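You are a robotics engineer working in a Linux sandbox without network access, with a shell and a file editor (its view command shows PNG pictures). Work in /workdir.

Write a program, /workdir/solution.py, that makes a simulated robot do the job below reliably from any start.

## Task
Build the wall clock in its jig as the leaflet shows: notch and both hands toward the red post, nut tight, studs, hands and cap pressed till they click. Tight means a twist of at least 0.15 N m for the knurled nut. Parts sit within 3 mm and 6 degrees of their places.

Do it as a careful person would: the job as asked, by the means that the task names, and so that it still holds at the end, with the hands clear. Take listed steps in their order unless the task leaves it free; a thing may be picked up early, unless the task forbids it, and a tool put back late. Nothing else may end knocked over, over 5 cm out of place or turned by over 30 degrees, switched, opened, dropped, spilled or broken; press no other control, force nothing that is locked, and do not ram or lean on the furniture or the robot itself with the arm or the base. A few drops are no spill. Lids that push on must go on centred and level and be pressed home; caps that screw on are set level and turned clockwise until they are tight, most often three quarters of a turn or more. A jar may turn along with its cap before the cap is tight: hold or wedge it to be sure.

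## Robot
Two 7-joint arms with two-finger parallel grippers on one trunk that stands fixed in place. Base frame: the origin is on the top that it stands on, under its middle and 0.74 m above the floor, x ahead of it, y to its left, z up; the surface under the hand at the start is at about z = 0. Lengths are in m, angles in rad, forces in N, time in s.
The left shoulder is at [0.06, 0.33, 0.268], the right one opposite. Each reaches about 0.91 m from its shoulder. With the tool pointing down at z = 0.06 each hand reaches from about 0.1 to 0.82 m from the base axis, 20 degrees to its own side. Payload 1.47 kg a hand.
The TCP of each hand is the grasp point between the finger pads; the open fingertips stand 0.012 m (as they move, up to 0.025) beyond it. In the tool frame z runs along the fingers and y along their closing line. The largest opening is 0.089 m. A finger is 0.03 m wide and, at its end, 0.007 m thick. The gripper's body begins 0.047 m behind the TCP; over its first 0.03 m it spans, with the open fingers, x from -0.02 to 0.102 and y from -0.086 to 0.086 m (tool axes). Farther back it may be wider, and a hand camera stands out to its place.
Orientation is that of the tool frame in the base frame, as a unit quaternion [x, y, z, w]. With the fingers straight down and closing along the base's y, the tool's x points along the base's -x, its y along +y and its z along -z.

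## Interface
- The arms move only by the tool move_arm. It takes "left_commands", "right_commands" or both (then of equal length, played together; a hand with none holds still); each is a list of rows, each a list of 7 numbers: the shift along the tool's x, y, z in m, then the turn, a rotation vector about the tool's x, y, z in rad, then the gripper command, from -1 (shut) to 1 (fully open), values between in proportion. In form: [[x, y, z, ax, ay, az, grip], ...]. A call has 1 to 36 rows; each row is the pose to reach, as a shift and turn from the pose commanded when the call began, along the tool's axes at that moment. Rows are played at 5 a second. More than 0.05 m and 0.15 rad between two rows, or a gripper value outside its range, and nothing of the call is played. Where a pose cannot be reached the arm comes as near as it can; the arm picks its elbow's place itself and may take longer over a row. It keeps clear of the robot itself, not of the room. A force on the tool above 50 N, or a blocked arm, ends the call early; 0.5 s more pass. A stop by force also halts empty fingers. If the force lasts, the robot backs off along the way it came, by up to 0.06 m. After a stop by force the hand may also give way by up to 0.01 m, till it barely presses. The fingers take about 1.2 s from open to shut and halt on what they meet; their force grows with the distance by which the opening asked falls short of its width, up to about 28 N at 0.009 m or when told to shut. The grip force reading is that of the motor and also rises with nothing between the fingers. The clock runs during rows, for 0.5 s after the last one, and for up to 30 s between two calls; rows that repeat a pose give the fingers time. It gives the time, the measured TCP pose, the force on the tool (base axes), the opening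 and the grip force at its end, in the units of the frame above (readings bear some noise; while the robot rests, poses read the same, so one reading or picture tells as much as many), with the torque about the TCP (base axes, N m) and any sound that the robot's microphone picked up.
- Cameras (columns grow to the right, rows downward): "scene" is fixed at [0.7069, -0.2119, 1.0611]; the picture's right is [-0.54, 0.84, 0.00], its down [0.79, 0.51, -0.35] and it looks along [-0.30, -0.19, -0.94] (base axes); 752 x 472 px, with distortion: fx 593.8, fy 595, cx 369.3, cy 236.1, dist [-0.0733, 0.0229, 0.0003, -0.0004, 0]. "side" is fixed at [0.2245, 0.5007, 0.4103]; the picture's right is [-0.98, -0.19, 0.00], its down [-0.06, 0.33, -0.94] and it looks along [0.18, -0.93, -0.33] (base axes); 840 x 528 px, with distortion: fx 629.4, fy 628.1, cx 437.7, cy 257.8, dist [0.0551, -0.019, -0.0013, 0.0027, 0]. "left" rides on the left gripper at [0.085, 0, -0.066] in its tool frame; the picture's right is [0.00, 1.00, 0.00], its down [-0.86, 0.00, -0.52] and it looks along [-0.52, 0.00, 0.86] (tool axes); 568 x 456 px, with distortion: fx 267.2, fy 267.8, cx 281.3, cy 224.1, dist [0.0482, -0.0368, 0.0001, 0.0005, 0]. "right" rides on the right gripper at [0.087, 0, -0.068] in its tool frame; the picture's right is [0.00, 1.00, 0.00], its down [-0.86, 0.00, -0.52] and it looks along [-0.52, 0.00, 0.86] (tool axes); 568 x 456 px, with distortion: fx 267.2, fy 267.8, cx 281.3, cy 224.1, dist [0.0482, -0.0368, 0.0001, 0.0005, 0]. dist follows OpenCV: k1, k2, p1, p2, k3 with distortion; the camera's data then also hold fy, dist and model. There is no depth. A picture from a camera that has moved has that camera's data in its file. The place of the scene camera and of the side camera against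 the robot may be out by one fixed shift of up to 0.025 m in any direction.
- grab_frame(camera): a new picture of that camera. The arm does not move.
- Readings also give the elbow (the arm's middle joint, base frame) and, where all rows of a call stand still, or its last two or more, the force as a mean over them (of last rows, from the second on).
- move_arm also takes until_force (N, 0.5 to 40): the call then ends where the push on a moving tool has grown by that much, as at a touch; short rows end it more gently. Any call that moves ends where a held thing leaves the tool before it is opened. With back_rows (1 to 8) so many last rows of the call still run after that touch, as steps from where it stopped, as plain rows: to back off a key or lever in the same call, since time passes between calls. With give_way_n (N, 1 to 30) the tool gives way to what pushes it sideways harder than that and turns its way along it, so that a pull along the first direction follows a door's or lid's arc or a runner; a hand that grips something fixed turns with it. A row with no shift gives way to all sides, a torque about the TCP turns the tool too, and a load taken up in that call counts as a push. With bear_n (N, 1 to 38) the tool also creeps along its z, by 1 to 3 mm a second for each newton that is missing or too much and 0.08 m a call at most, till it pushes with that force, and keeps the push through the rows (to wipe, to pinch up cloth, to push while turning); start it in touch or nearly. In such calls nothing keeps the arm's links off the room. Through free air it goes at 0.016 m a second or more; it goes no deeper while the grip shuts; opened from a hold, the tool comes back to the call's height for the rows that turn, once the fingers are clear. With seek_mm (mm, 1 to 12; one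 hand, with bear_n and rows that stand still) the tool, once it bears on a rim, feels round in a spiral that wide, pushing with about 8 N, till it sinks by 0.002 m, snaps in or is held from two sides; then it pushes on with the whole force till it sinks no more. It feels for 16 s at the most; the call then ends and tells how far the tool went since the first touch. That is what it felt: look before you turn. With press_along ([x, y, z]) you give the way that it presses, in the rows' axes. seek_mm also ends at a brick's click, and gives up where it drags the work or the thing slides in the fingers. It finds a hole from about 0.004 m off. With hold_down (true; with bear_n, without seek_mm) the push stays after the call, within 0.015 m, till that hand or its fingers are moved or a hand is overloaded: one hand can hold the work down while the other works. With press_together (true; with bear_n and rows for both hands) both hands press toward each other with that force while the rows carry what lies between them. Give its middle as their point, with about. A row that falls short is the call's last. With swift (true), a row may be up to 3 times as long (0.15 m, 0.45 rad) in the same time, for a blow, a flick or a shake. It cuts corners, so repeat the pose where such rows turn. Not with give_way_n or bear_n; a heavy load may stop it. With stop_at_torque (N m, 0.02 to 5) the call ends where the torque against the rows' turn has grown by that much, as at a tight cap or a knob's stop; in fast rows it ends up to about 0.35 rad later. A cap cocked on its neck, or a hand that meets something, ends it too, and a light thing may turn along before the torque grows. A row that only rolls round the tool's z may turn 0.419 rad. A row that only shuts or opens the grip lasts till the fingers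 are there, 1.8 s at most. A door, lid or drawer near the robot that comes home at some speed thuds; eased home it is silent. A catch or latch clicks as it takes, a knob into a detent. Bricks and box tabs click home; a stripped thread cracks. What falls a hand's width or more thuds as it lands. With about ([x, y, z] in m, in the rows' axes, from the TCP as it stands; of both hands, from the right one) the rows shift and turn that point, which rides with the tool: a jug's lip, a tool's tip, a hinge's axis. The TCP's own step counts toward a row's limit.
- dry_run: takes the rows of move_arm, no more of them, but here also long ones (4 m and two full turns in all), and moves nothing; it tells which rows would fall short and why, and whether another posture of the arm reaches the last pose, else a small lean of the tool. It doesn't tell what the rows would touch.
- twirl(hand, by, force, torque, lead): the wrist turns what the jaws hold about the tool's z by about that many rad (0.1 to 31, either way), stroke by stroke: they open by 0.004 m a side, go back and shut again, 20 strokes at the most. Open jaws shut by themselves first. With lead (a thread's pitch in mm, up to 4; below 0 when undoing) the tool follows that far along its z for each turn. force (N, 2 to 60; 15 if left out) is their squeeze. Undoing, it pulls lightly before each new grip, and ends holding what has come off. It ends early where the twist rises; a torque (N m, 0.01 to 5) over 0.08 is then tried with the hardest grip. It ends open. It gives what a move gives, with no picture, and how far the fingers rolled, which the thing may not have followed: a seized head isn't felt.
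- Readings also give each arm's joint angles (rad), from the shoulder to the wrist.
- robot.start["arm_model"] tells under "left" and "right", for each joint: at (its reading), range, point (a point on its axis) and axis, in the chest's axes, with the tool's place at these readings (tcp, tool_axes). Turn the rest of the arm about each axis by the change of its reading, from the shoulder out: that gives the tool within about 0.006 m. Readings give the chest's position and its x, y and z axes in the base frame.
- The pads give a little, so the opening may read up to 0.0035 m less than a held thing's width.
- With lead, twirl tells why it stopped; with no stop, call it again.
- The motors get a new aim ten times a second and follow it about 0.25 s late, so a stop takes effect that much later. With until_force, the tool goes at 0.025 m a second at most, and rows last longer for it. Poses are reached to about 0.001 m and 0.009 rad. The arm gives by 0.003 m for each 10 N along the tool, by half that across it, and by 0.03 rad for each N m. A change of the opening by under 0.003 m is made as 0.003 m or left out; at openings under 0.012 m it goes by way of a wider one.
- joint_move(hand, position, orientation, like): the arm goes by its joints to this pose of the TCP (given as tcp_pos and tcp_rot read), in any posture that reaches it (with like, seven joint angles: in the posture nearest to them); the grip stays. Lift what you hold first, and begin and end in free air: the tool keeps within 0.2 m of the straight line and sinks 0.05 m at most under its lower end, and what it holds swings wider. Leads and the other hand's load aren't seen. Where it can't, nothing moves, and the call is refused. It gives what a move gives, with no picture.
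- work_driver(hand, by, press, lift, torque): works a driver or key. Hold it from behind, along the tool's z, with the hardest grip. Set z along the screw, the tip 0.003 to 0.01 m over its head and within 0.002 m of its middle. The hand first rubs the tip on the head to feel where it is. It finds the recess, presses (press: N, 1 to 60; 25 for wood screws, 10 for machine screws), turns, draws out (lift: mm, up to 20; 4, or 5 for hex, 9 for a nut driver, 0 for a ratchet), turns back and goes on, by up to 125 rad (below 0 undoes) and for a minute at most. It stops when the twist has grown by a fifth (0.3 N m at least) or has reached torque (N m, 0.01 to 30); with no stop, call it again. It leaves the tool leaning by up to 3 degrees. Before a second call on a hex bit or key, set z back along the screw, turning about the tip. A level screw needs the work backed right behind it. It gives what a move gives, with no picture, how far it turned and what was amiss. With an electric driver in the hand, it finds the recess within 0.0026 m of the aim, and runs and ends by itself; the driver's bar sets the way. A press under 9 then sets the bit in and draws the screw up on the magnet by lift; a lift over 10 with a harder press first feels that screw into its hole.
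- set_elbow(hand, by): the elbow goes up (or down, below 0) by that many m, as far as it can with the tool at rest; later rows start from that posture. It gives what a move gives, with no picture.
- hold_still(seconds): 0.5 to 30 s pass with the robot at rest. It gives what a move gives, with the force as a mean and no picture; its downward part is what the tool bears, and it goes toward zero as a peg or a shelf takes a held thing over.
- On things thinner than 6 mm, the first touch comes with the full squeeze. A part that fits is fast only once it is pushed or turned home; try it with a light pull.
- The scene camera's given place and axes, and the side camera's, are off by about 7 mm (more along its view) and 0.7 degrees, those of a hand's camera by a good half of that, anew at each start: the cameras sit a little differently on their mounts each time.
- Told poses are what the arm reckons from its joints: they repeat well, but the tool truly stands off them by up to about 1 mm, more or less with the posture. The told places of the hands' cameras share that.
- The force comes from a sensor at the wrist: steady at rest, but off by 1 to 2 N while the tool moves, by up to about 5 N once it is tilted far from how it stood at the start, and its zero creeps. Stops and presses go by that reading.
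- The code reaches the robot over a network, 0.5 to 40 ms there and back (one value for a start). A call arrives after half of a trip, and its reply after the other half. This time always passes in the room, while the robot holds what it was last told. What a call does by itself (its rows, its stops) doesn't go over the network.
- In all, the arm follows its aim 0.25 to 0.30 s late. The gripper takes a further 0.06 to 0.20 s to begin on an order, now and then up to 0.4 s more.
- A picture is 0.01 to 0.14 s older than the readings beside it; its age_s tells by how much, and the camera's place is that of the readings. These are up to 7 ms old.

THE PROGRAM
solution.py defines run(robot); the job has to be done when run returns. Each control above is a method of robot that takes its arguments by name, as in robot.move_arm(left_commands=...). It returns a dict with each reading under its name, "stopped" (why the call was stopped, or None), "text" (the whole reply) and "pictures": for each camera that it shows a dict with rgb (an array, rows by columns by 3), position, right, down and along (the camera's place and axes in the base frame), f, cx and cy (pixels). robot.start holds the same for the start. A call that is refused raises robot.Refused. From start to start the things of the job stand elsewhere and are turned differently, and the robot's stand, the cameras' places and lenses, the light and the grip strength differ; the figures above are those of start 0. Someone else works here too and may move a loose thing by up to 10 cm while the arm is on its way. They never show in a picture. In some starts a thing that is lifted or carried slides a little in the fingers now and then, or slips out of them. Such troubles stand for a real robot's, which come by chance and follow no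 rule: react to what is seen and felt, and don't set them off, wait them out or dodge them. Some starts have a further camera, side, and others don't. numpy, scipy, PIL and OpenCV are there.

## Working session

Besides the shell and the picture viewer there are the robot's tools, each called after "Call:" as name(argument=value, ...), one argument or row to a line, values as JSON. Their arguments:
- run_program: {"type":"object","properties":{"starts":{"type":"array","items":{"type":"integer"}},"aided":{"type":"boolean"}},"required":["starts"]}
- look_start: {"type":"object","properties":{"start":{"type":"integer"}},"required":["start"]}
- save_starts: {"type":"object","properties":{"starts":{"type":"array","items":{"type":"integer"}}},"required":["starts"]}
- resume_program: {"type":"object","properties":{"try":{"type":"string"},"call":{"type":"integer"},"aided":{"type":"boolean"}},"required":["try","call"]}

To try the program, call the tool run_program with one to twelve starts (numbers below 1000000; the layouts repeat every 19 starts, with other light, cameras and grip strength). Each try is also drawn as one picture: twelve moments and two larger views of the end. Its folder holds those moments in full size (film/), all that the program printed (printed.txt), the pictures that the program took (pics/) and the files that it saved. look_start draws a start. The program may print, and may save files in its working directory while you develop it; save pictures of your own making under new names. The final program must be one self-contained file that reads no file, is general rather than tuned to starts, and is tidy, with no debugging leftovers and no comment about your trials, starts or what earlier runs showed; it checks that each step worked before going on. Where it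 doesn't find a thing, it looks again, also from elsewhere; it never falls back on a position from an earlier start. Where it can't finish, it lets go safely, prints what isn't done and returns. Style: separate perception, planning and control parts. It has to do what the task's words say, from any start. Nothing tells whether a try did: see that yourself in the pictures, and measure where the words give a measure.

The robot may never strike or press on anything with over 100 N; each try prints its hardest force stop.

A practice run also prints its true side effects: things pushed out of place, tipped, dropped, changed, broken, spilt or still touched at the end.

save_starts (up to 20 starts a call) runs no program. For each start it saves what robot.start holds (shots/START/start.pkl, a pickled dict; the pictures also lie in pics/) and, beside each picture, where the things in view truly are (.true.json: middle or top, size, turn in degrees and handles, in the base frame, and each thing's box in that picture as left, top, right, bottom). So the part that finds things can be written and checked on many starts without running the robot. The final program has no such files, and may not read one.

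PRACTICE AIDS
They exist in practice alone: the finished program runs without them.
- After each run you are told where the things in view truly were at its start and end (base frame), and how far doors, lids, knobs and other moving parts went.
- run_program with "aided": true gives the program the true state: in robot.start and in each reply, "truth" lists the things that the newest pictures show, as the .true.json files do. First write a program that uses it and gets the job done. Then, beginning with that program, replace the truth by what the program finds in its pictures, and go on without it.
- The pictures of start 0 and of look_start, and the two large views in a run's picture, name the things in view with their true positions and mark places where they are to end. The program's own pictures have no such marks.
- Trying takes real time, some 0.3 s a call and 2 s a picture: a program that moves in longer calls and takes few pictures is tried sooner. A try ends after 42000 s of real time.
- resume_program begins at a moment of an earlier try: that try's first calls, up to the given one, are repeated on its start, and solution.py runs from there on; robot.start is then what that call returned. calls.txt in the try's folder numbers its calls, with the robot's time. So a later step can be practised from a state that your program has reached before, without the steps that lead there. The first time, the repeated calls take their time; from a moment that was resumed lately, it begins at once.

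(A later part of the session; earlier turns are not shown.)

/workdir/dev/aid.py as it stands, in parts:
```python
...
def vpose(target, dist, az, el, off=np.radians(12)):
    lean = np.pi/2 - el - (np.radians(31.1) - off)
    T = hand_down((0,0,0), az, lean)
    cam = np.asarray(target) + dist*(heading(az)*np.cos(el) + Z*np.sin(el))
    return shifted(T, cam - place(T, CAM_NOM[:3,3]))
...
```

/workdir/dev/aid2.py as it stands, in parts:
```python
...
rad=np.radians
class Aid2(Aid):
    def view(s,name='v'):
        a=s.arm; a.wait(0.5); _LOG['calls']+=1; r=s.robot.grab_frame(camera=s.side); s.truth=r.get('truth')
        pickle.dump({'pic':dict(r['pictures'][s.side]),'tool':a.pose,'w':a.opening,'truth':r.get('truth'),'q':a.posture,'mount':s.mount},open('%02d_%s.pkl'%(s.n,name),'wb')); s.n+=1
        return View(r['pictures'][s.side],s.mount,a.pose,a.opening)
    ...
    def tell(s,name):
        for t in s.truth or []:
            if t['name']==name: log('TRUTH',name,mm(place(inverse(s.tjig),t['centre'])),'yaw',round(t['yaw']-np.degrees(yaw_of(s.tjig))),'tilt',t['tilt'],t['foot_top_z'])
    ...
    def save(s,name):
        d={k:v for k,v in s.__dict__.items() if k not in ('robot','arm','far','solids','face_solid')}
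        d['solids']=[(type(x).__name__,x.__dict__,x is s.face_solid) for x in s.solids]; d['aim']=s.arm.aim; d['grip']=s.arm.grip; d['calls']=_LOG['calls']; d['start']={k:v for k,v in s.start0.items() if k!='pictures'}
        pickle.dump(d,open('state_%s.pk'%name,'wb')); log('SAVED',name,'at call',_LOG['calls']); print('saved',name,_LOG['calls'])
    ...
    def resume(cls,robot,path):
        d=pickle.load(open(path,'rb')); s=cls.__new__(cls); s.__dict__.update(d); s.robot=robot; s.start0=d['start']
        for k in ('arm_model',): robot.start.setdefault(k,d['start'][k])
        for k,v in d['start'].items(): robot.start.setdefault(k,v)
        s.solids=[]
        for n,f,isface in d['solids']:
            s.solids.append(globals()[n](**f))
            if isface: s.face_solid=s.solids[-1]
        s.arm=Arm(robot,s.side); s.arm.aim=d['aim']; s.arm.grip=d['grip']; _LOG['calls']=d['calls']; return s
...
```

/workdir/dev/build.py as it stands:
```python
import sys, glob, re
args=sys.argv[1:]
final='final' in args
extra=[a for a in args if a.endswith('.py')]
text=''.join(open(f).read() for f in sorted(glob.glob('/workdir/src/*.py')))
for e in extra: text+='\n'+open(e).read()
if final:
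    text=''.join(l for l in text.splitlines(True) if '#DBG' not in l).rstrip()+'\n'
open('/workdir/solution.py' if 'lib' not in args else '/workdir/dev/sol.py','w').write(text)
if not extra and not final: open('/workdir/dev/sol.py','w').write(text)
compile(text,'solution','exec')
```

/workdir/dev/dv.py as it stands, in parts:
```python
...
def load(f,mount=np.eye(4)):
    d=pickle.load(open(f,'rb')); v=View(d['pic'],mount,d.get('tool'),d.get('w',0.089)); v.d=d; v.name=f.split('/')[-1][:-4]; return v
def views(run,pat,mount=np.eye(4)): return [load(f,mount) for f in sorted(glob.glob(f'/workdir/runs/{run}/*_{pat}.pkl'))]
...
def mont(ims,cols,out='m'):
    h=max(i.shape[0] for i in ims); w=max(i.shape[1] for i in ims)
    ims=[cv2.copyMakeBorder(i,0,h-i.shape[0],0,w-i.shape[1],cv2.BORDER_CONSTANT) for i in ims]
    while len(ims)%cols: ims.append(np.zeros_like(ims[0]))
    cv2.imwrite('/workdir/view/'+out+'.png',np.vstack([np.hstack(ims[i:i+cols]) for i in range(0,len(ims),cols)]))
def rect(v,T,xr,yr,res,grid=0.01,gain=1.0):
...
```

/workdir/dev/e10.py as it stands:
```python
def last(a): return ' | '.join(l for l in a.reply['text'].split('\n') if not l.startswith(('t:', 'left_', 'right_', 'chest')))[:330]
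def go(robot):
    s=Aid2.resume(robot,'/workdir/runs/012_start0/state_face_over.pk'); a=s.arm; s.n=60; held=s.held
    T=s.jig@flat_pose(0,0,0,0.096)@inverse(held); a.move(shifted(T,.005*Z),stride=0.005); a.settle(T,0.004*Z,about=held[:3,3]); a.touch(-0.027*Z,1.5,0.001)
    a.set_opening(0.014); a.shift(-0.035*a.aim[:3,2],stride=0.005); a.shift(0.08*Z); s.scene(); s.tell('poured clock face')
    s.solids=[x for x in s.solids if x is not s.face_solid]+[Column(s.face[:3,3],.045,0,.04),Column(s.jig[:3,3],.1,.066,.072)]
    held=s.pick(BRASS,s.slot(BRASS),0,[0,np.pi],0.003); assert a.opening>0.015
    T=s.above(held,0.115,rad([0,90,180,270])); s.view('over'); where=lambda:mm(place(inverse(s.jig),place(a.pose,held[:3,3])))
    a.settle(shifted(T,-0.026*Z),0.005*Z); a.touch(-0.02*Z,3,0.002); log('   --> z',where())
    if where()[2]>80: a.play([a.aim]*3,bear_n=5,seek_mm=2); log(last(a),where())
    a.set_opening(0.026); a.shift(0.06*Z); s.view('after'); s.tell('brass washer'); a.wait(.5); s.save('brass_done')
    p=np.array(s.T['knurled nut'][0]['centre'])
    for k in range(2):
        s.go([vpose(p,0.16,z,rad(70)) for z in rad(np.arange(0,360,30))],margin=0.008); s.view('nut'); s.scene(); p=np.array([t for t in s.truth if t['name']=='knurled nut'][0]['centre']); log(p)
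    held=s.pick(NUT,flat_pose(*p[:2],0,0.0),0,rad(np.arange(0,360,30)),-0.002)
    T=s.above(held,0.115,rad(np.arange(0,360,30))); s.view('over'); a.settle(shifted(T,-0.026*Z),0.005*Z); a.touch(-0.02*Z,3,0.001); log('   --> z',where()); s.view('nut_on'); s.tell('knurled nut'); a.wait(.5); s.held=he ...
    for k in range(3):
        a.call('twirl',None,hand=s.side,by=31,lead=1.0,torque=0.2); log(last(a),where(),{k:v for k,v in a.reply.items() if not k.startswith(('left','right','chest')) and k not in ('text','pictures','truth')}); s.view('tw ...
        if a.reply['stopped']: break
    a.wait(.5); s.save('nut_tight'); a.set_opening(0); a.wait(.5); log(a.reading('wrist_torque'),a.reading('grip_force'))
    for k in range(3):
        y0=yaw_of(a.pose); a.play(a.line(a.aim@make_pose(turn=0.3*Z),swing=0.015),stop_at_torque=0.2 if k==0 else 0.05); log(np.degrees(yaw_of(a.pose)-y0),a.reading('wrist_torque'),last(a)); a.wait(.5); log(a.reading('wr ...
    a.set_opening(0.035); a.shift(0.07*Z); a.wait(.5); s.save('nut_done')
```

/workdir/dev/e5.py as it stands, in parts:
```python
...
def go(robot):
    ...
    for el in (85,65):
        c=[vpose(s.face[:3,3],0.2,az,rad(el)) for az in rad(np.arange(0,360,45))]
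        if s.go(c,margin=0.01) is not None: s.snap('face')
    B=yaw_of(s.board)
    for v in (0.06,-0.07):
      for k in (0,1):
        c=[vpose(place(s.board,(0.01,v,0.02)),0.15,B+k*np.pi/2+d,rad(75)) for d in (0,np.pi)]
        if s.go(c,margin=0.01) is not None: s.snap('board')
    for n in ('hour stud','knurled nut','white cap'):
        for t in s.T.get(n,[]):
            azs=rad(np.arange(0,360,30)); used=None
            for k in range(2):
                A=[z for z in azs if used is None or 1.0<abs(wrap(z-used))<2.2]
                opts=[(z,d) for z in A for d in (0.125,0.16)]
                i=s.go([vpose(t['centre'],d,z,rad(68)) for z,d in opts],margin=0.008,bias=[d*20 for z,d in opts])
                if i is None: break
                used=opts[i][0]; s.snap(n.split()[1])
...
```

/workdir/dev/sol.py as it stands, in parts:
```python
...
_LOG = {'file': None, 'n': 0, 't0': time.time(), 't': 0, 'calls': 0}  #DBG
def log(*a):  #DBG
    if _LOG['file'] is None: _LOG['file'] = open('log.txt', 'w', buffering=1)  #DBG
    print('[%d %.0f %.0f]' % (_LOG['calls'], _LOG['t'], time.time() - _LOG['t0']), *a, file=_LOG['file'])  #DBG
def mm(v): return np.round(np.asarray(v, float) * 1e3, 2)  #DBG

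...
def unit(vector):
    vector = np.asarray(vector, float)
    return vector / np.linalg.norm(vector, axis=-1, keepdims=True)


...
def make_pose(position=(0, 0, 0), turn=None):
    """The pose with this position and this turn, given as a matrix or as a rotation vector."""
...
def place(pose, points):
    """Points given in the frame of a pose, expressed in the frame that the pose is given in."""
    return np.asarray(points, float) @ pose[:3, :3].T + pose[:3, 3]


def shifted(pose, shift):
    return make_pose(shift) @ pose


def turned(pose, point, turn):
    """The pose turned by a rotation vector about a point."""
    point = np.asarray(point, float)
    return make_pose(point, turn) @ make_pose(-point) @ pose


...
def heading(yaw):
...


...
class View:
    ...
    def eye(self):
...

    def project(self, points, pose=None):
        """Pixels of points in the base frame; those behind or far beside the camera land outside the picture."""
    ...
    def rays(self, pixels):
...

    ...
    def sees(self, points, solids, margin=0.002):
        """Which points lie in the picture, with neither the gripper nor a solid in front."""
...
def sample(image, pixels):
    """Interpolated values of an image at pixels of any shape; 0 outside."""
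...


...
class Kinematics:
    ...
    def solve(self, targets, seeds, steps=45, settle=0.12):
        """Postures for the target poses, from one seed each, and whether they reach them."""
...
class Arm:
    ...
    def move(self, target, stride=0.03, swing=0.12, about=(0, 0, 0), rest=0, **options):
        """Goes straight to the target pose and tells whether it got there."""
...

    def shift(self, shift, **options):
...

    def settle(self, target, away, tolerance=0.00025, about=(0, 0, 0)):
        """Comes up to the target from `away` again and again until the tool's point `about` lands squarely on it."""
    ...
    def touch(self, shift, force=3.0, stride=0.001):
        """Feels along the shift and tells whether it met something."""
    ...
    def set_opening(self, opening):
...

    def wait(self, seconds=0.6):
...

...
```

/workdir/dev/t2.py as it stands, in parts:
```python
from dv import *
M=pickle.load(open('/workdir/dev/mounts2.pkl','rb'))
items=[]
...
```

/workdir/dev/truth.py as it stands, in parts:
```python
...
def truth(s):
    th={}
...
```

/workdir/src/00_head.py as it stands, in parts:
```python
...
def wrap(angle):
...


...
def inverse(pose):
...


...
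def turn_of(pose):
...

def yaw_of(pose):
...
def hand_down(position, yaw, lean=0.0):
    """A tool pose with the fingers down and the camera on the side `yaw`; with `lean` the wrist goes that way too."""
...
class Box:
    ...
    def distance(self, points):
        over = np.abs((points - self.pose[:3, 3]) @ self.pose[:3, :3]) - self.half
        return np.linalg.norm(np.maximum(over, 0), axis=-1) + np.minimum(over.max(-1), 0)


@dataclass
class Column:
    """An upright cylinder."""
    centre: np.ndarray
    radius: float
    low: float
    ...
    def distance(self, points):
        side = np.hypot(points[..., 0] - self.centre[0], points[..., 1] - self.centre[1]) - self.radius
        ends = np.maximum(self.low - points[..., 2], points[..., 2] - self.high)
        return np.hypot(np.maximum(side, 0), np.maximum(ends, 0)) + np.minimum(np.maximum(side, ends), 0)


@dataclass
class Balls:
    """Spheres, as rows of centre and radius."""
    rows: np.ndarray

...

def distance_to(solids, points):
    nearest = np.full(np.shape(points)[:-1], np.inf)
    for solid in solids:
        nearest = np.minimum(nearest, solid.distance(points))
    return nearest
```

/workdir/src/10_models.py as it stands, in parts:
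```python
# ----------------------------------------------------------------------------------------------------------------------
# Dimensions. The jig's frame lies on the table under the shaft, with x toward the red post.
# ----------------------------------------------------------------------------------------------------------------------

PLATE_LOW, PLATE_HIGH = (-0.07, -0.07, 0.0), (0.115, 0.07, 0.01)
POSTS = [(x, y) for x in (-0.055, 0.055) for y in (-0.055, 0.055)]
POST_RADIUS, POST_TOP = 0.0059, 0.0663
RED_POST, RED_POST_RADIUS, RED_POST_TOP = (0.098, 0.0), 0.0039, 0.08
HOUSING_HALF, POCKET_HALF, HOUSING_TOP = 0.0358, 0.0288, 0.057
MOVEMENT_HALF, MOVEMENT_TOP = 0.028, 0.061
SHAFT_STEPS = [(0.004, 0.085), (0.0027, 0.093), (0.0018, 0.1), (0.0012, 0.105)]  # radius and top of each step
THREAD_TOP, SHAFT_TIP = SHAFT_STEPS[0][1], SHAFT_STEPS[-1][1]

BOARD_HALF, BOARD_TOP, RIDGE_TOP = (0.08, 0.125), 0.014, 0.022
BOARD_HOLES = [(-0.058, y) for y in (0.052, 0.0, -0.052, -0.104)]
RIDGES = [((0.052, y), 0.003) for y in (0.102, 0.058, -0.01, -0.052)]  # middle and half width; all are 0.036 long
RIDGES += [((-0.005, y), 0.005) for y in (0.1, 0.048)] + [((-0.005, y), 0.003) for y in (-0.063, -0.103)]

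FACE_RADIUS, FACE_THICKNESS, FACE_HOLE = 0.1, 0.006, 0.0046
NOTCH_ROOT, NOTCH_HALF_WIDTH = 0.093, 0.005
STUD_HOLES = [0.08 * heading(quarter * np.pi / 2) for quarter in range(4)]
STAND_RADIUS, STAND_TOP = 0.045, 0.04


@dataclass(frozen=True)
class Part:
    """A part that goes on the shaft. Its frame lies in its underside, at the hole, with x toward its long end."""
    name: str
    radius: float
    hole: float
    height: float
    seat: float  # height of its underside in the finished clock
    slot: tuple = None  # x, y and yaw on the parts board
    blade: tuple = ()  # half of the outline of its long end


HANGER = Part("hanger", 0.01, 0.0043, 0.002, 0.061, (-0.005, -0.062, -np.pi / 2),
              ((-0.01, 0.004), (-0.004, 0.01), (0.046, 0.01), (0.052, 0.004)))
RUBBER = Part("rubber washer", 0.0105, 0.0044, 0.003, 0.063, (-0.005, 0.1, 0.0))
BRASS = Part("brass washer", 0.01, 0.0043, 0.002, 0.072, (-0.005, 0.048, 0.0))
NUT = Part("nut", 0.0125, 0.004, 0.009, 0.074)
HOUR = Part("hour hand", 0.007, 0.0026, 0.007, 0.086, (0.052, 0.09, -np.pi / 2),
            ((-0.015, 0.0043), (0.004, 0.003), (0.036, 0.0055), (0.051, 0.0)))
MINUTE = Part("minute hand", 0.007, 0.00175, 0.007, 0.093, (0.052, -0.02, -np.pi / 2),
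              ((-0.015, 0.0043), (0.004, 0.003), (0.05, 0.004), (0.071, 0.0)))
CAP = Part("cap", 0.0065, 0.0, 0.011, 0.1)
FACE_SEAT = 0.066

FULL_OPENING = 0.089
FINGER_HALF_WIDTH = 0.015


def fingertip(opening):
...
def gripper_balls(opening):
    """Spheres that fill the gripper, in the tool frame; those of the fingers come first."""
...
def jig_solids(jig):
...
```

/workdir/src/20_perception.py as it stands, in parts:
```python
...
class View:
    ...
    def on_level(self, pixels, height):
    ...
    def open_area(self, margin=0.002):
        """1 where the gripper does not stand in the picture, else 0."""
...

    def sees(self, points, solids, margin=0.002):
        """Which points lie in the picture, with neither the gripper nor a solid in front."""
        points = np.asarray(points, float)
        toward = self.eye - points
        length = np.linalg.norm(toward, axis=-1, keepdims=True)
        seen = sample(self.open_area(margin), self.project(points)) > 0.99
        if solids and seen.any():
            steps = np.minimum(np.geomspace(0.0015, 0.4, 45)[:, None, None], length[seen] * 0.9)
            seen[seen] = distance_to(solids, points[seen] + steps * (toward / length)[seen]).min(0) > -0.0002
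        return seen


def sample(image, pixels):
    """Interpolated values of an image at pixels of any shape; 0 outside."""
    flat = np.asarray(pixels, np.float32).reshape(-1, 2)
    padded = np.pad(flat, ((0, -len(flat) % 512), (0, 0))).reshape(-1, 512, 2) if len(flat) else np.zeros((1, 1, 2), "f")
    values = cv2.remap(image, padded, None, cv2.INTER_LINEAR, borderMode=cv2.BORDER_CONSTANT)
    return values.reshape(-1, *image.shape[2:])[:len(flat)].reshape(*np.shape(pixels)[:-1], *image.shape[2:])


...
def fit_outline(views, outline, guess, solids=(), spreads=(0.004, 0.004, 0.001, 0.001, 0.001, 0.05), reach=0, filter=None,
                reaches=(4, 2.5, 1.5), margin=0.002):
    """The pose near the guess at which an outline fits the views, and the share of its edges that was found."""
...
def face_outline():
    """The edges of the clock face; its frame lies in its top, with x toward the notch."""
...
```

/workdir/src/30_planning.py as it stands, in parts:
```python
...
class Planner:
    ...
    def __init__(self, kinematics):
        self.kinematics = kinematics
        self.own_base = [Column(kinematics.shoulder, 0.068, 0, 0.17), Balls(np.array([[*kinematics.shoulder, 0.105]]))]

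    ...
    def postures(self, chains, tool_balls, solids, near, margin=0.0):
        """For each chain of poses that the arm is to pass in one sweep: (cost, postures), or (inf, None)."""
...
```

```bash
cd /workdir
cat > dev/t5.py <<'EOF'
from dv import *
M=pickle.load(open('/workdir/dev/mounts2.pkl','rb')); ims=[]
for k,(m,j) in M.items():
    T=tr.truth(int(k.split('start')[1]))
    for v in views(k,'stud',m)+views(k,'cap',m)+views(k,'nut',m)[:1]:
        C=[t for n in ('hour stud','white cap','knurled nut') for t in T[n] if n.split()[1] in v.name]
        t=min(C,key=lambda t:np.linalg.norm(v.project(t['centre'])-(284,170))); c=np.array(t['centre']); d=unit(v.eye-c); x=unit(np.cross(Z,d))
        im=rect(v,make_pose(c,np.array([x,np.cross(d,x),d]).T),(-.016,.016),(-.016,.016),0.00011,0.004,1.2)
        cv2.putText(im,'%s y%d t%d az%d'%(v.name,t['yaw'],t['tilt'],np.degrees(np.arctan2(x[1],x[0]))),(2,280),0,0.45,(0,255,0),1); ims.append(im)
mont(ims,5)
EOF
cd dev && python3 build.py lib && python3 t5.py
```

```text
(no output)
```

View /workdir/view/m.png

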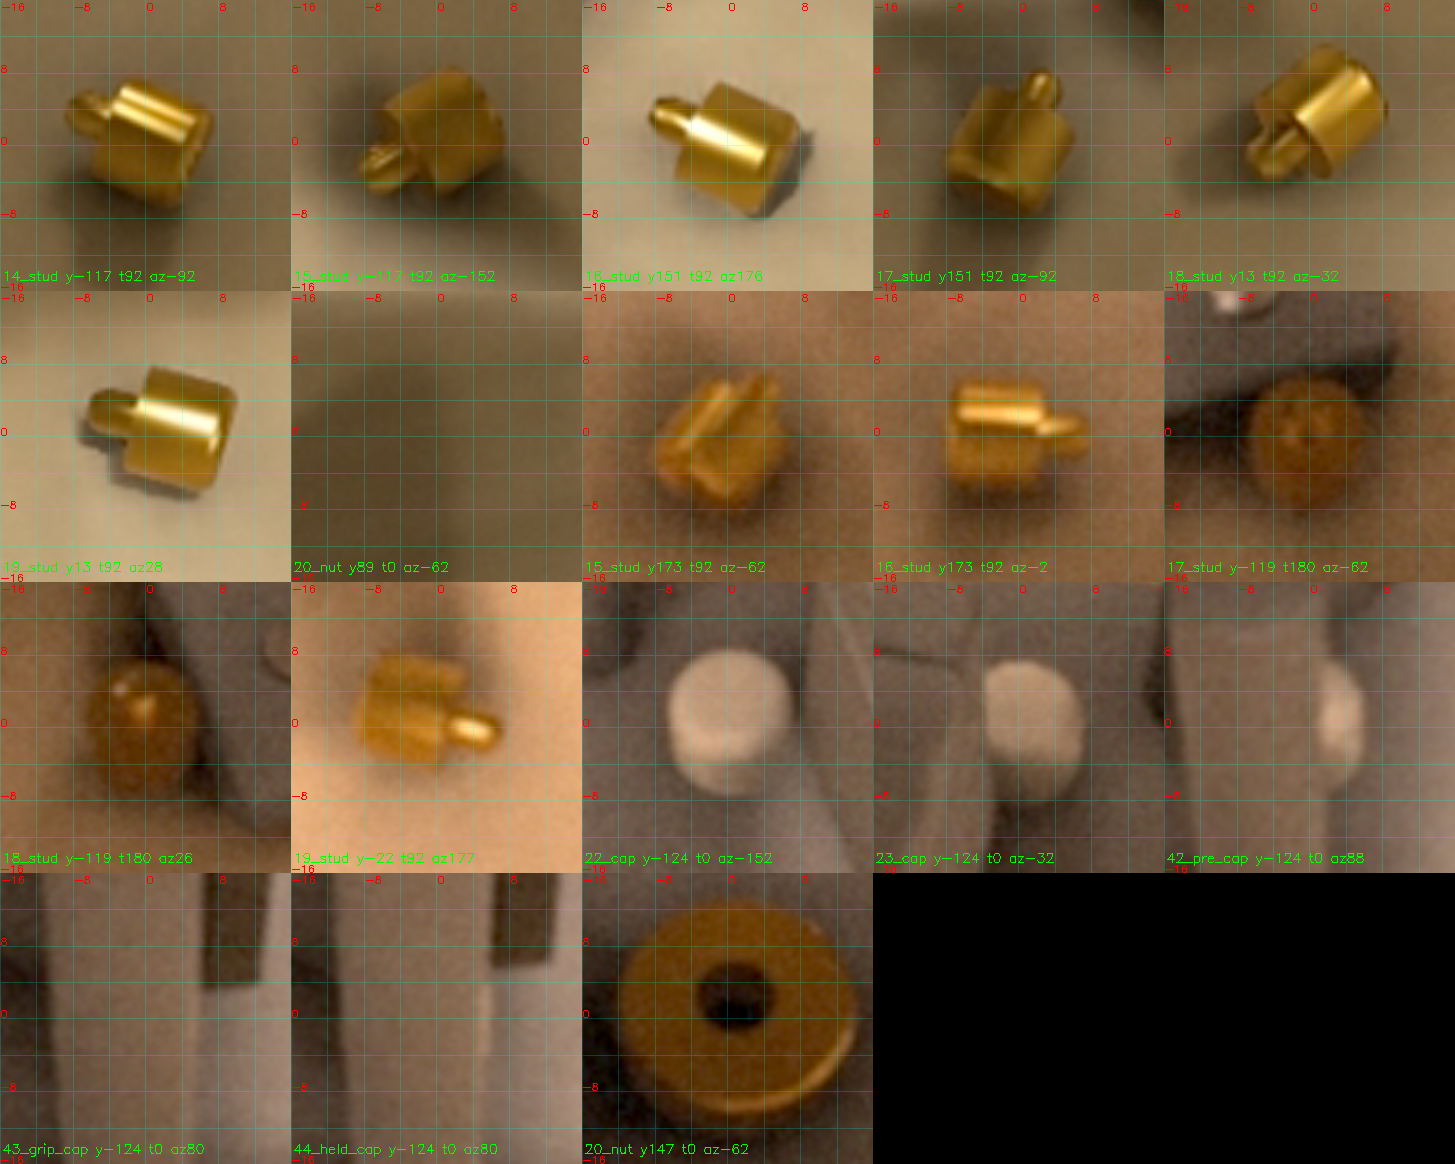

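```bash
cd /workdir && python3 - <<'EOF'
p='src/10_models.py'; t=open(p).read()
t=t.replace('''FULL_OPENING = 0.089''','''
@dataclass(frozen=True)
class Body:
    """A small turned part that lies about loose: convex pieces, each given as rings of radius and height."""
    name: str
    pieces: tuple
    brass: bool = True

    def rings(self, piece):
        angles = np.arange(24) * np.pi / 12
        return np.array([(radius * np.cos(angle), radius * np.sin(angle), z) for radius, z in piece for angle in angles])

    @property
    def middle(self):
        return np.mean([z for _, z in self.pieces[0]]) * Z

    @property
    def reach(self):
        return max(np.hypot(radius, z - self.middle[2]) for piece in self.pieces for radius, z in piece)


STUD_RADIUS, STUD_HEAD, STUD_PIN = 0.006, 0.01, 0.006
STUD_BODY = Body("stud", (((0.006, 0.0), (0.006, 0.0088), (0.0048, 0.01), (0.005, 0.0012)),
                          ((0.0024, 0.0), (0.0024, -0.0046), (0.0013, -0.006))))
NUT_BODY = Body("nut", (((0.0125, 0.0), (0.0125, 0.009)),))
CAP_BODY = Body("cap", (((0.0065, 0.0), (0.0065, 0.009), (0.0045, 0.011), (0.005, 0.002)),), brass=False)

FULL_OPENING = 0.089''')
open(p,'w').write(t)
open('src/22_silhouettes.py','w').write('''# ----------------------------------------------------------------------------------------------------------------------
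# Fitting the silhouettes of the small loose parts
# ----------------------------------------------------------------------------------------------------------------------

def yellowness(image):
    """Near 1 on brass, about 0.35 on wood and near 0 on grey, whatever the shade."""
    return 1 - (image[..., 2] + 3) / (image[..., 1] * 0.6 + image[..., 0] * 0.4 + 6)


class Patch:
    """The pixels round a loose part in one view, with the share of each that looks like the part."""

    def __init__(self, view, body, centre, solids):
        self.view = view
        scale = view.scale(centre) / (unit(centre - view.eye) @ view.pose[:3, 2]) ** 0.5
        reach = (body.reach + 0.006) * scale
        middle = np.round(view.project(centre))
        steps = np.arange(-int(reach), int(reach) + 1)
        pixels = middle + np.stack(np.meshgrid(steps, steps), -1).reshape(-1, 2)
        pixels = pixels[np.linalg.norm(pixels - middle, axis=1) < reach]
        depth = np.linalg.norm(centre - view.eye) - body.reach
        self.pixels = pixels[view.sees(view.eye + depth * view.rays(pixels), solids, 0.001)]
        self.usable = len(self.pixels) > 0.5 * len(pixels)
        if not self.usable:
            return
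        colours = sample(cv2.GaussianBlur(view.image, (0, 0), 0.5), self.pixels)
        distance = np.linalg.norm(self.pixels - middle, axis=1) / scale
        around, within = distance > body.reach + 0.002, distance < 0.8 * body.reach
        if around.sum() < 20 or within.sum() < 12:
            self.usable = False
            return
        value = yellowness(colours) if body.brass else np.log(colours[:, 2] + 5)
        ground = np.percentile(value[around], 70)
        self.contrast = np.percentile(value[within], 75) - ground
        self.share = np.clip((value - ground) / max(self.contrast, 0.1) * 1.3 - 0.15, 0, 1)
        glint = colours[:, 1] > 1.12 * np.percentile(colours[around, 1], 90)
        self.weights = np.where(glint & (self.share < 0.6) & body.brass, 0.05, 1.0)

    def depth_in(self, body, pose):
        """How far each pixel lies inside the body's silhouette; below 0 outside."""
        depth = np.full(len(self.pixels), -np.inf)
        for piece in body.pieces:
            hull = cv2.convexHull(self.view.project(place(pose, body.rings(piece))).astype("f"))[:, 0].astype(float)
            inward = unit((np.roll(hull, -1, 0) - hull)[:, ::-1] * (-1, 1) + 1e-9)
            depth = np.maximum(depth, (self.pixels @ inward.T - (hull * inward).sum(1)).min(1))
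        return depth

    def errors(self, body, pose, softness):
        return (0.5 + 0.5 * np.tanh(self.depth_in(body, pose) / softness) - self.share) * self.weights

    def mismatch(self, body, pose):
        """The pixels in and next to the silhouette that contradict it, as a share of its area."""
        depth = self.depth_in(body, pose)
        wrong = np.maximum(np.abs(self.errors(body, pose, 1.0)) - 0.25, 0) / 0.75
        return float(wrong[depth > -5].sum() / max((depth > 0).sum(), 1))


def fit_body(patches, body, guess, spreads=(0.004, 0.004, 0.004, 0.4, 0.4), steps=(2.5, 1.5, 1.0, 1.0, 1.0)):
    """The pose near the guess at which a body's silhouette fits the patches, and the mismatch that is left.

    `spreads` tells how far it may shift along the base's axes and tilt about its own."""
    spreads, values = np.array(spreads, float), np.zeros(5)
    nudges = np.array([1e-4, 1e-4, 1e-4, 0.01, 0.01]) / spreads

    def pose_for(trial):
        change = trial * spreads
        return shifted(guess @ turned(np.eye(4), body.middle, (*change[3:], 0)), change[:3])

    for softness in steps:
        def errors(trial):
            return np.concatenate([patch.errors(body, pose_for(trial), softness) for patch in patches]) / 0.6

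        error = errors(values)
        slope = np.stack([(errors(values + nudge * axis) - error) / nudge for nudge, axis in zip(nudges, np.eye(5))], 1)
        values -= 1.3 * np.linalg.solve(slope.T @ slope + 1.3 * np.eye(5), slope.T @ error + values)
    pose = pose_for(values)
    return pose, float(np.mean([patch.mismatch(body, pose) for patch in patches]))


def axis_pose(body, middle, axis):
    """The pose that puts a body's middle at a point and its z along an axis."""
    axis = unit(axis)
    across = unit(np.cross(Z, axis)) if abs(axis[2]) < 0.9999 else Y
    return make_pose(middle, np.array([np.cross(across, axis), across, axis]).T) @ make_pose(-body.middle)


def locate_body(views, body, centre, solids):
    """The pose of a loose part near a point, whichever way it lies, and the mismatch that is left."""
    pose, mismatch = axis_pose(body, centre, Z), 1.0
    for attempt in range(2):
        patches = [patch for patch in (Patch(view, body, centre, solids) for view in views) if patch.usable]
        if not patches:
            return pose, 1.0
        if not attempt:
            pose, _ = fit_body(patches, body, pose, (0.006, 0.006, 0.003, 1e-3, 1e-3), (4, 4, 3, 2))
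            centre = place(pose, body.middle)
    turns = np.arange(12) * np.pi / 6
    axes = {"stud": [Z, -Z, *map(heading, turns)], "nut": [Z, *(0.7 * heading(turn) + Z for turn in turns[::2])],
            "cap": [Z, *map(heading, turns[::2])]}[body.name]
    rough = sorted((fit_body(patches, body, axis_pose(body, centre, axis), steps=(2.0,)) for axis in axes),
                   key=lambda fit: fit[1])
    _LOG['patches'] = patches  #DBG
    return min((fit_body(patches, body, pose) for pose, _ in rough[:3]), key=lambda fit: fit[1])


''')
EOF
cat >> dev/dv.py <<'EOF'
def drawp(p,body,pose,sc=5,text=''):
    lo=p.pixels.min(0).astype(int); hi=p.pixels.max(0).astype(int)+1; sh=np.full((*(hi-lo)[::-1],3),60,np.uint8); q=(p.pixels-lo).astype(int)
    sh[q[:,1],q[:,0]]=np.c_[p.share*255,p.share*255,np.where(p.weights<1,255,p.share*255)]
    im=(255*(p.view.image[lo[1]:hi[1],lo[0]:hi[0],::-1]/255)**0.7).astype(np.uint8); out=[]; sc=190/max(hi-lo)
    for i in (im,sh):
        i=cv2.resize(i,None,fx=sc,fy=sc,interpolation=cv2.INTER_LINEAR)
        for piece in body.pieces:
            h=cv2.convexHull(p.view.project(place(pose,body.rings(piece))).astype('f'))[:,0]; cv2.polylines(i,[(((h-lo+.5)*sc-.5)*8).astype(np.int32)],True,(0,255,0) if len(out)==0 else (255,100,0),1,cv2.LINE_AA,3)
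        out.append(i)
    out=np.hstack(out); cv2.putText(out,text,(2,12),0,0.4,(0,255,255),1); return out
EOF
cat > dev/t5.py <<'EOF'
from dv import *
M=pickle.load(open('/workdir/dev/mounts2.pkl','rb')); ims=[]
for k,(m,j) in M.items():
    T=tr.truth(int(k.split('start')[1]))
    for n,body in (('hour stud',STUD_BODY),('white cap',CAP_BODY),('knurled nut',NUT_BODY)):
        vs=views(k,body.name,m)
        for t in T[n]:
            c=np.array(t['centre']); V=[v for v in vs if v.name[3:]==body.name and np.linalg.norm(v.project(c)-(284,170))<60]
            if not V: continue
            t0=time.time(); P,mis=locate_body(V,body,c+(.002,-.002,0.001),jig_solids(j)); ax=P[:3,2]
            mid=place(P,(0,0,.002)) if body is STUD_BODY else place(P,body.middle)
            print(k,body.name,len(V),mm(mid-c),'yaw',round(np.degrees(np.arctan2(ax[1],ax[0]))),t['yaw'],'tilt',round(np.degrees(np.arccos(ax[2]))),t['tilt'],'mis %.3f'%mis,'%.2fs'%(time.time()-t0),[round(float(p.contrast),2) for p in sol._LOG['patches']])
            ims+=[drawp(p,body,P) for p in sol._LOG['patches']]
mont(ims,4)
EOF
cd dev && python3 build.py lib && python3 t5.py
```

```text
007_start0 stud 2 [ 1.17 -0.19  1.04] yaw 151 151.0 tilt 94 92 mis 0.030 1.15s [0.47, 0.36]
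007_start0 stud 2 [0.91 1.62 1.4 ] yaw -118 -117.0 tilt 95 92 mis 0.053 1.12s [0.38, 0.38]
007_start0 stud 2 [0.5  1.79 0.72] yaw 14 13.0 tilt 94 92 mis 0.046 1.10s [0.36, 0.44]
007_start0 nut 2 [  4.56  -0.56 -22.64] yaw -98 89.0 tilt 82 0 mis 0.798 0.73s [0.01, 0.04]
007_start13 stud 1 [ 0.13 -2.78 -2.9 ] yaw -22 -22.0 tilt 89 92 mis 0.013 0.49s [0.37]
007_start13 stud 2 [ 0.08 -0.75  1.34] yaw 178 173.0 tilt 85 92 mis 0.049 1.03s [0.3, 0.3]
007_start13 stud 2 [-0.46 -0.11 -2.59] yaw 91 -119.0 tilt 5 180 mis 0.070 0.97s [0.29, 0.29]
007_start13 cap 2 [-0.31  0.48  3.84] yaw -43 -124.0 tilt 70 0 mis 0.176 0.45s [0.69, 0.6]
007_start13 nut 2 [ 0.26 -0.77  0.49] yaw 46 147.0 tilt 6 0 mis 0.105 0.70s [0.39, 0.54]
```

View /workdir/view/m.png

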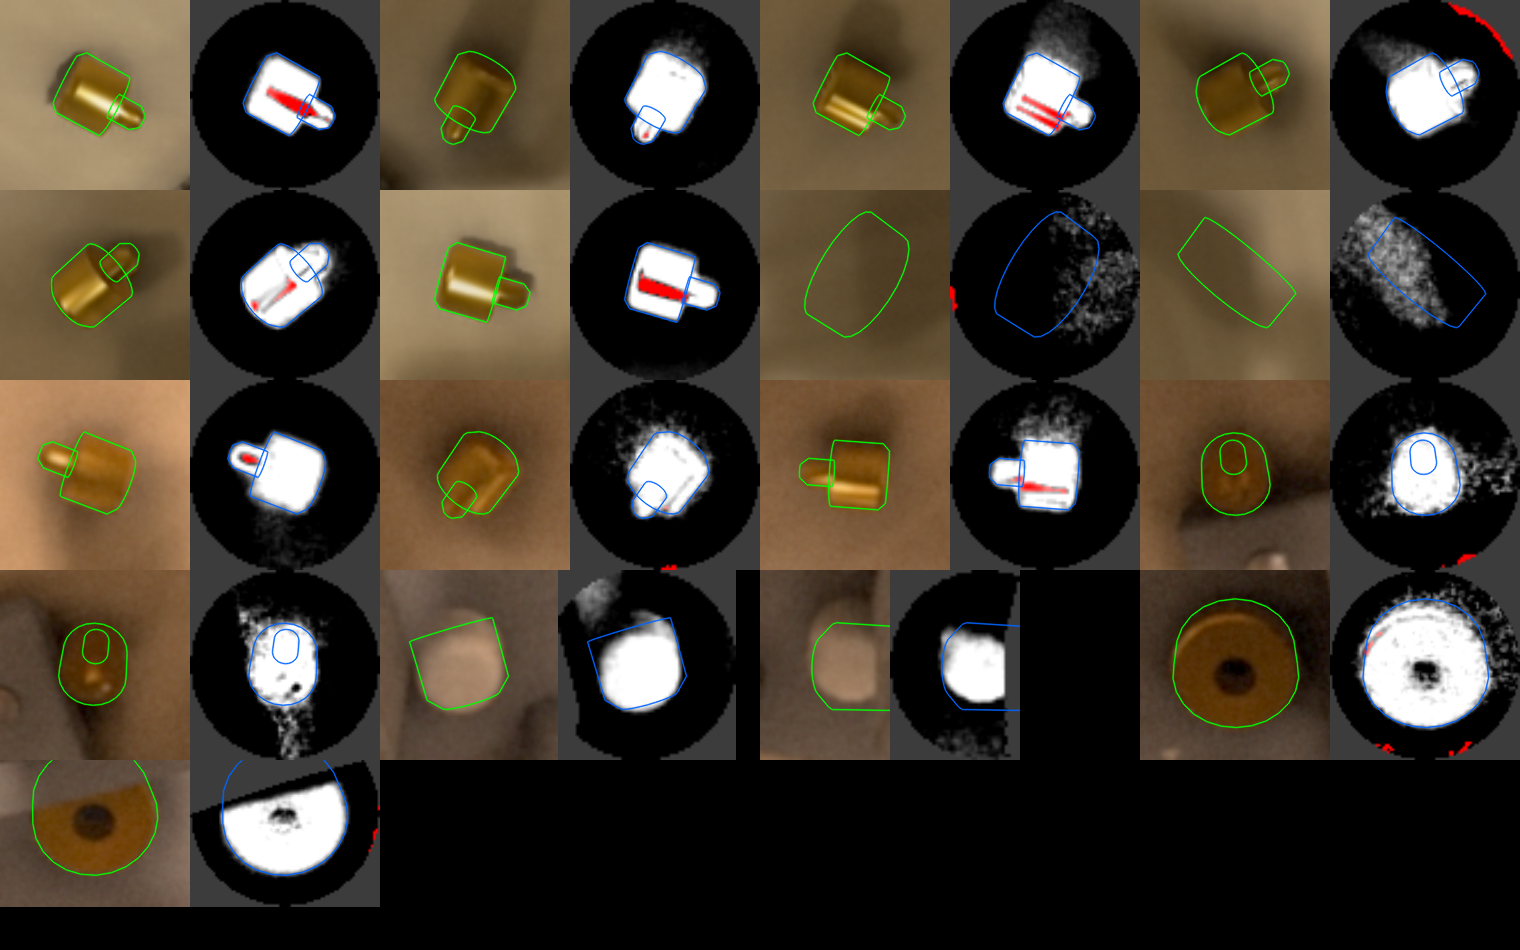

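```bash
cd /workdir && python3 - <<'EOF'
p='src/00_head.py'; t=open(p).read()
t=t.replace('''        return np.linalg.norm(np.maximum(over, 0), axis=-1) + np.minimum(over.max(-1), 0)
''','''        return np.linalg.norm(np.maximum(over, 0), axis=-1) + np.minimum(over.max(-1), 0)

    def crossing(self, start, ways, margin):
        """Where the lines start + t * way enter and leave the solid, grown by the margin."""
        start, ways = (start - self.pose[:3, 3]) @ self.pose[:3, :3], ways @ self.pose[:3, :3] + 1e-12
        ends = np.stack([(side * (self.half + margin) - start) / ways for side in (-1, 1)])
        return ends.min(0).max(-1), ends.max(0).min(-1)
''')
t=t.replace('''        return np.hypot(np.maximum(side, 0), np.maximum(ends, 0)) + np.minimum(np.maximum(side, ends), 0)
''','''        return np.hypot(np.maximum(side, 0), np.maximum(ends, 0)) + np.minimum(np.maximum(side, ends), 0)

    def crossing(self, start, ways, margin):
        enter, leave = round_crossing(start[:2] - self.centre[:2], ways[..., :2], self.radius + margin)
        ends = np.stack([(height - start[2]) / (ways[..., 2] + 1e-12) for height in (self.low - margin, self.high + margin)])
        return np.maximum(enter, ends.min(0)), np.minimum(leave, ends.max(0))
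''')
t=t.replace('''@dataclass
class Balls:
    """Spheres, as rows of centre and radius."""
    rows: np.ndarray

    def distance(self, points):
        return np.min([np.linalg.norm(points - row[:3], axis=-1) - row[3] for row in self.rows], axis=0)
''','''@dataclass
class Ball:
    centre: np.ndarray
    radius: float

    def distance(self, points):
        return np.linalg.norm(points - self.centre, axis=-1) - self.radius

    def crossing(self, start, ways, margin):
        return round_crossing(start - self.centre, ways, self.radius + margin)


def round_crossing(start, ways, radius):
    """Where lines enter and leave a circle or sphere about the origin; they leave first if they miss it."""
    square = (ways * ways).sum(-1) + 1e-18
    nearest = -(ways @ start) / square
    excess = nearest ** 2 - (start @ start - radius ** 2) / square
    half = np.sign(excess) * np.sqrt(np.abs(excess))
    return nearest - half, nearest + half
''')
t=t.replace('''def distance_to(solids, points):''','''def hidden(solids, eye, points, margin):
    """Which points have a solid, grown by the margin, between them and the eye."""
    blocked = np.zeros(np.shape(points)[:-1], bool)
    for solid in solids:
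        enter, leave = solid.crossing(eye, points - eye, margin)
        blocked |= (enter < leave) & (enter < 1) & (enter > 0)
    return blocked


def distance_to(solids, points):''')
open(p,'w').write(t)
p='src/20_perception.py'; t=open(p).read()
a=t.index("    def sees("); b=t.index("def sample(")
t=t[:a]+'''    def sees(self, points, solids, margin=0.002, growth=-0.0003):
        """Which points lie in the picture, with neither the gripper nor a solid in front."""
        points = np.asarray(points, float)
        return (sample(self.open_area(margin), self.project(points)) > 0.99) & ~hidden(solids, self.eye, points, growth)


'''+t[b:]
open(p,'w').write(t)
p='src/30_planning.py'; t=open(p).read()
t=t.replace("Balls(np.array([[*kinematics.shoulder, 0.105]]))","Ball(kinematics.shoulder, 0.105)")
open(p,'w').write(t)
p='src/22_silhouettes.py'; t=open(p).read()
t=t.replace('''        depth = np.linalg.norm(centre - view.eye) - body.reach
        self.pixels = pixels[view.sees(view.eye + depth * view.rays(pixels), solids, 0.001)]
''','''        self.pixels = pixels[view.sees(view.on_level(pixels, centre[2]), solids, 0.001, 0.001)]
''')
a=t.index("def locate_body(")
t=t[:a]+'''def rest_poses(body, centre, level):
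    """The ways in which a body can rest on a level, each with the freedom that is left to it."""
    turns = np.arange(12) * np.pi / 6
    standing, lying = (0.004, 0.004, 0.0007, 0.01, 0.01), (0.004, 0.004, 0.0007, 0.4, 0.01)
    if body is STUD_BODY:
        ways = [(-Z, standing)] + [(heading(turn) - 0.035 * Z, lying) for turn in turns]
    else:
        ways = [(Z, standing)]
    for axis, freedom in ways:
        pose = axis_pose(body, centre, axis)
        yield shifted(pose, (level - body.underside(pose)) * Z), freedom


def locate_body(views, body, centre, level, solids):
    """The pose of a loose part near a point on a level, and the mismatch that is left."""
    pose, freedom = next(rest_poses(body, centre, level))
    for attempt in range(2):
        patches = [Patch(view, body, place(pose, body.middle), solids) for view in views]
        patches = [patch for patch in patches if patch.usable]
        if not patches:
            return pose, 1.0
        if not attempt:
            pose, _ = fit_body(patches, body, pose, freedom, (4, 4, 3, 2))
    _LOG['patches'] = patches  #DBG
    centre = place(pose, body.middle)

    def best(guesses):
        rough = sorted(((*fit_body(patches, body, *guess, (2.0,)), guess[1]) for guess in guesses), key=lambda fit: fit[1])
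        return min((fit_body(patches, body, pose, freedom) for pose, _, freedom in rough[:3]), key=lambda fit: fit[1])

    pose, mismatch = best(rest_poses(body, centre, level))
    if mismatch > 0.06 and len(patches) > 1:
        slants = (0.0,) if body is CAP_BODY else (1.2,) if body is NUT_BODY else (-0.5, 0.5)
        askew = best((axis_pose(body, centre, heading(turn) + slant * Z), (0.004, 0.004, 0.004, 0.4, 0.4))
                     for turn in np.arange(8) * np.pi / 4 for slant in slants)
        if askew[1] < 0.55 * mismatch:
            return askew
    return pose, mismatch


'''
open(p,'w').write(t)
p='src/10_models.py'; t=open(p).read()
t=t.replace('''    @property
    def middle(self):''','''    def underside(self, pose):
        return min(place(pose, self.rings(piece))[:, 2].min() for piece in self.pieces)

    @property
    def middle(self):''')
open(p,'w').write(t)
p='dev/aid.py'; t=open(p).read()
t="""def Balls(rows): return Many([Ball(r[:3],r[3]) for r in np.array(rows)])
class Many:
    def __init__(s,items): s.items=items
    def distance(s,p): return distance_to(s.items,p)
"""+t
open(p,'w').write(t)
p='dev/aid2.py'; t=open(p).read()
t+='''def last(a): return ' | '.join(l for l in a.reply['text'].split('\\n') if not l.startswith(('t:', 'left_', 'right_', 'chest')) and 'joints allow' not in l)[:330]
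'''
t=t.replace("d['solids']=[(type(x).__name__,x.__dict__,x is s.face_solid) for x in s.solids]","d['solids']=[(type(x).__name__,x.__dict__,x is s.face_solid) if not isinstance(x,Many) else ('Balls',{'rows':[[*b.centre,b.radius] for b in x.items]},False) for x in s.solids]").replace("s.solids=[]\n","s.solids=[]; s.face_solid=None\n")
open(p,'w').write(t)
t=open('dev/t5.py').read().replace("c+(.002,-.002,0.001),jig_solids(j)","c+(.002,-.002,0.001),t['foot_top_z'][0]+.0007,jig_solids(j)"); open('dev/t5.py','w').write(t)
EOF
cd dev && python3 build.py lib && python3 t5.py; cd ..
cat > dev/e11.py <<'EOF'
def level_hand(position,yaw,pitch=0.0):
    """fingers level, pointing away from side yaw, camera up"""
    return hand_down(position,yaw+np.pi,-np.pi/2+pitch)
def get_stud(s,c):
    a=s.arm; a.set_opening(0.03); vs=[]; used=None; azs=rad(np.arange(0,360,30))
    for k in range(2):
        A=[z for z in azs if used is None or 1.0<abs(wrap(z-used))<2.2]
        i=s.go([vpose(c,0.14,z,rad(62)) for z in A],margin=0.008); used=A[i]; vs.append(s.view('stud'))
    P,mis=locate_body(vs,STUD_BODY,c,0.0007,jig_solids(s.jig)); ax=P[:3,2]; y=np.arctan2(ax[1],ax[0]); log('stud',mm(P[:3,3]),np.degrees(y),ax[2],mis)
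    a.set_opening(0.022); G=hand_down(P[:3,3]*[1,1,0]+heading(y)*0.0165+0.026*Z,y)
    s.go([[shifted(G,0.03*Z),shifted(G,0.004*Z)]],margin=0.001); a.settle(shifted(G,.014*Z),0.005*Z); a.touch(-0.018*Z,2.5,0.002); log('tip z',mm(a.pose[2,3]-.0252))
    a.set_opening(0); a.wait(.5); held=inverse(a.pose)@P; log('held',mm(held[:3,3]),held[:3,2],mm(a.opening)); assert a.opening>0.009
    a.shift(0.04*Z); s.view('held'); return held
def go(robot):
    s=Aid2.resume(robot,'/workdir/runs/015_start0/state_nut_done.pk'); a=s.arm; s.n=100
    s.go([vpose(s.jig[:3,3]+.07*Z,0.2,az,rad(80)) for az in rad(np.arange(0,360,45))],margin=0.01); v=s.view('dial')
    D,sup=fit_outline([v],face_outline(),s.jig@make_pose(0.072*Z),reach=4); log('dial',mm(place(inverse(s.jig),D[:3,3])),np.degrees(turn_of(inverse(s.jig)@D)),sup); s.dial=D
    studs=[np.array(t['centre']) for t in s.T['hour stud']]; log(studs)
    c=min(studs,key=lambda p:np.linalg.norm(p-(.52,-.254,0)))+(.002,.002,0); held=get_stud(s,c)
    held=make_pose((held[0,3],0,0.0192),np.array([[0,0,1],[0,1,0],[-1,0,0.]]))
    opts=[(k,d) for k in range(4) for d in rad(np.arange(-70,71,14))]
    put=lambda k,d,h,D=D,back=0: shifted(level_hand(place(D,STUD_HOLES[k])+h*Z,yaw_of(D)+k*np.pi/2+d)@make_pose(-held[:3,3]),back*heading(yaw_of(D)+k*np.pi/2+d))
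    r=a.planner.postures([[put(*o,0.02,back=0.03),put(*o,0.02),put(*o,0.003)] for o in opts],gripper_balls(0.012),s.solids,a.posture,0.002)
    log([(o[0],round(np.degrees(o[1])),round(x[0],2)) for o,x in zip(opts,r) if x[0]<3])
    i=s.go([[put(*o,0.02,back=0.03),put(*o,0.02),put(*o,0.003)] for o in opts],margin=0.002); k,d=opts[i]; v=s.view('aim'); s.tell('hour stud')
    D2,sup=fit_outline([v],face_outline(),D,reach=4,spreads=(.002,.002,.002,.003,.003,.005)); log('dial2',mm(place(inverse(D),D2[:3,3])),np.degrees(turn_of(inverse(D)@D2)),sup,k,np.degrees(d))
    T=put(k,d,0.009,D2); a.move(shifted(T,0.008*Z)); a.wait(.5); s.held,s.Tp,s.D2,s.k=held,T,D2,k; s.save('stud_over')
    where=lambda:mm(place(inverse(D2),place(a.pose,held[:3,3]))-STUD_HOLES[k])
    for dx,dy in ((0,0),(.0012,0),(-.0012,0),(0,.0012),(0,-.0012),(0,0)):
        a.settle(shifted(T,D2[:3,:3]@[dx,dy,0]),0.004*Z,about=held[:3,3]); a.touch(-0.011*Z,2.5,0.001); log('OFFSET',dx,dy,where(),last(a)[-60:])
        if s.n<107 or dx or dy: s.view('in'); a.shift(0.008*Z,stride=.004)
    s.view('in'); s.tell('hour stud'); a.set_opening(0.02); s.view('rel'); s.tell('hour stud'); a.shift(0.04*Z); s.view('after'); s.tell('hour stud'); a.wait(.5); s.save('stud_set')
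EOF
python3 dev/build.py dev/aid.py dev/aid2.py dev/e11.py
```

```text
007_start0 stud 2 [ 1.17 -0.2   1.02] yaw 151 151.0 tilt 93 92 mis 0.030 0.52s [0.47, 0.36]
007_start0 stud 2 [0.88 1.68 1.52] yaw -119 -117.0 tilt 92 92 mis 0.053 0.54s [0.38, 0.38]
007_start0 stud 2 [0.42 1.79 0.71] yaw 13 13.0 tilt 92 92 mis 0.041 0.52s [0.36, 0.45]
007_start0 nut 2 [  5.36  -0.44 -11.55] yaw -104 89.0 tilt 0 0 mis 0.855 0.27s [0.02, 0.04]
007_start13 stud 1 [ 0.14 -1.92 -1.11] yaw -23 -22.0 tilt 91 92 mis 0.018 0.26s [0.37]
007_start13 stud 2 [ 0.26 -0.66  1.04] yaw 175 173.0 tilt 92 92 mis 0.055 0.52s [0.3, 0.3]
007_start13 stud 2 [-0.46  0.06  2.14] yaw -71 -119.0 tilt 180 180 mis 0.062 0.75s [0.29, 0.29]
007_start13 cap 2 [-0.23  0.38  3.  ] yaw 148 -124.0 tilt 1 0 mis 0.216 0.20s [0.69, 0.64]
007_start13 nut 2 [ 0.39 -0.78  0.07] yaw 99 147.0 tilt 1 0 mis 0.046 0.09s [0.39, 0.54]
```

Call:
resume_program(
  try="015_start0",
  call=286,
  aided=true,
)

```text
start 0: the program ran to its end; ended at 552 s after 80 calls; force stops 0; side effects: none; picture: runs/016_start0/film.png
truly, at the start (base frame, m): steel hanger middle [0.224, -0.141, 0.023], turned 45.0 degrees; rubber washer middle [0.354, -0.269, 0.024], turned 135.0 degrees; poured clock face middle [0.636, -0.592, 0.043], turned 104.0 degrees; brass washer middle [0.317, -0.233, 0.023], turned 135.0 degrees; knurled nut middle [0.146, -0.052, 0.005], turned 89.0 degrees; hour stud middle [0.417, -0.111, 0.006], turned -117.0 degrees; hour stud middle [0.334, -0.421, 0.006], turned 151.0 degrees; hour stud middle [0.52, -0.254, 0.006], turned 13.0 degrees; hour stud middle [0.257, -0.405, 0.006], turned -51.0 degrees; short hour hand middle [0.295, -0.291, 0.026], turned 45.0 degrees; long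 minute hand middle [0.21, -0.207, 0.026], turned 45.0 degrees; white cap middle [0.196, -0.318, 0.006], turned 131.0 degrees; leaflet middle [0.268, -0.665, 0.133], turned 144.0 degrees; clock movement middle [0.463, -0.428, 0.075], turned 135.0 degrees; parts board middle [0.279, -0.202, 0.011], turned 135.0 degrees
truly, at the end (base frame, m): steel hanger middle [0.449, -0.443, 0.062], turned 135.0 degrees; rubber washer middle [0.463, -0.428, 0.064], turned 135.0 degrees; poured clock face middle [0.463, -0.428, 0.068], turned 135.0 degrees; brass washer middle [0.463, -0.429, 0.072], turned 134.0 degrees; knurled nut middle [0.463, -0.428, 0.078], turned -12.0 degrees; hour stud middle [0.417, -0.111, 0.006], turned -117.0 degrees; hour stud middle [0.334, -0.421, 0.006], turned 151.0 degrees; hour stud middle [0.52, -0.371, 0.075], turned 63.0 degrees; hour stud middle [0.257, -0.405, 0.006], turned -51.0 degrees; short hour hand middle [0.295, -0.291, 0.026], turned 45.0 degrees; long minute hand middle [0.21, -0.207, 0.026], turned 45.0 degrees; white cap middle [0.196, -0.318, 0.006], turned 131.0 degrees; clock movement middle [0.463, -0.428, 0.075], turned 135.0 degrees; drying stand middle [0.636, -0.592, 0.02], turned 104.0 degrees; parts board middle [0.279, -0.202, 0.011], turned 135.0 degrees; leaflet middle [0.268, -0.665, 0.133], turned 144.0 degrees
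saved stud_over 315
saved stud_set 366
```

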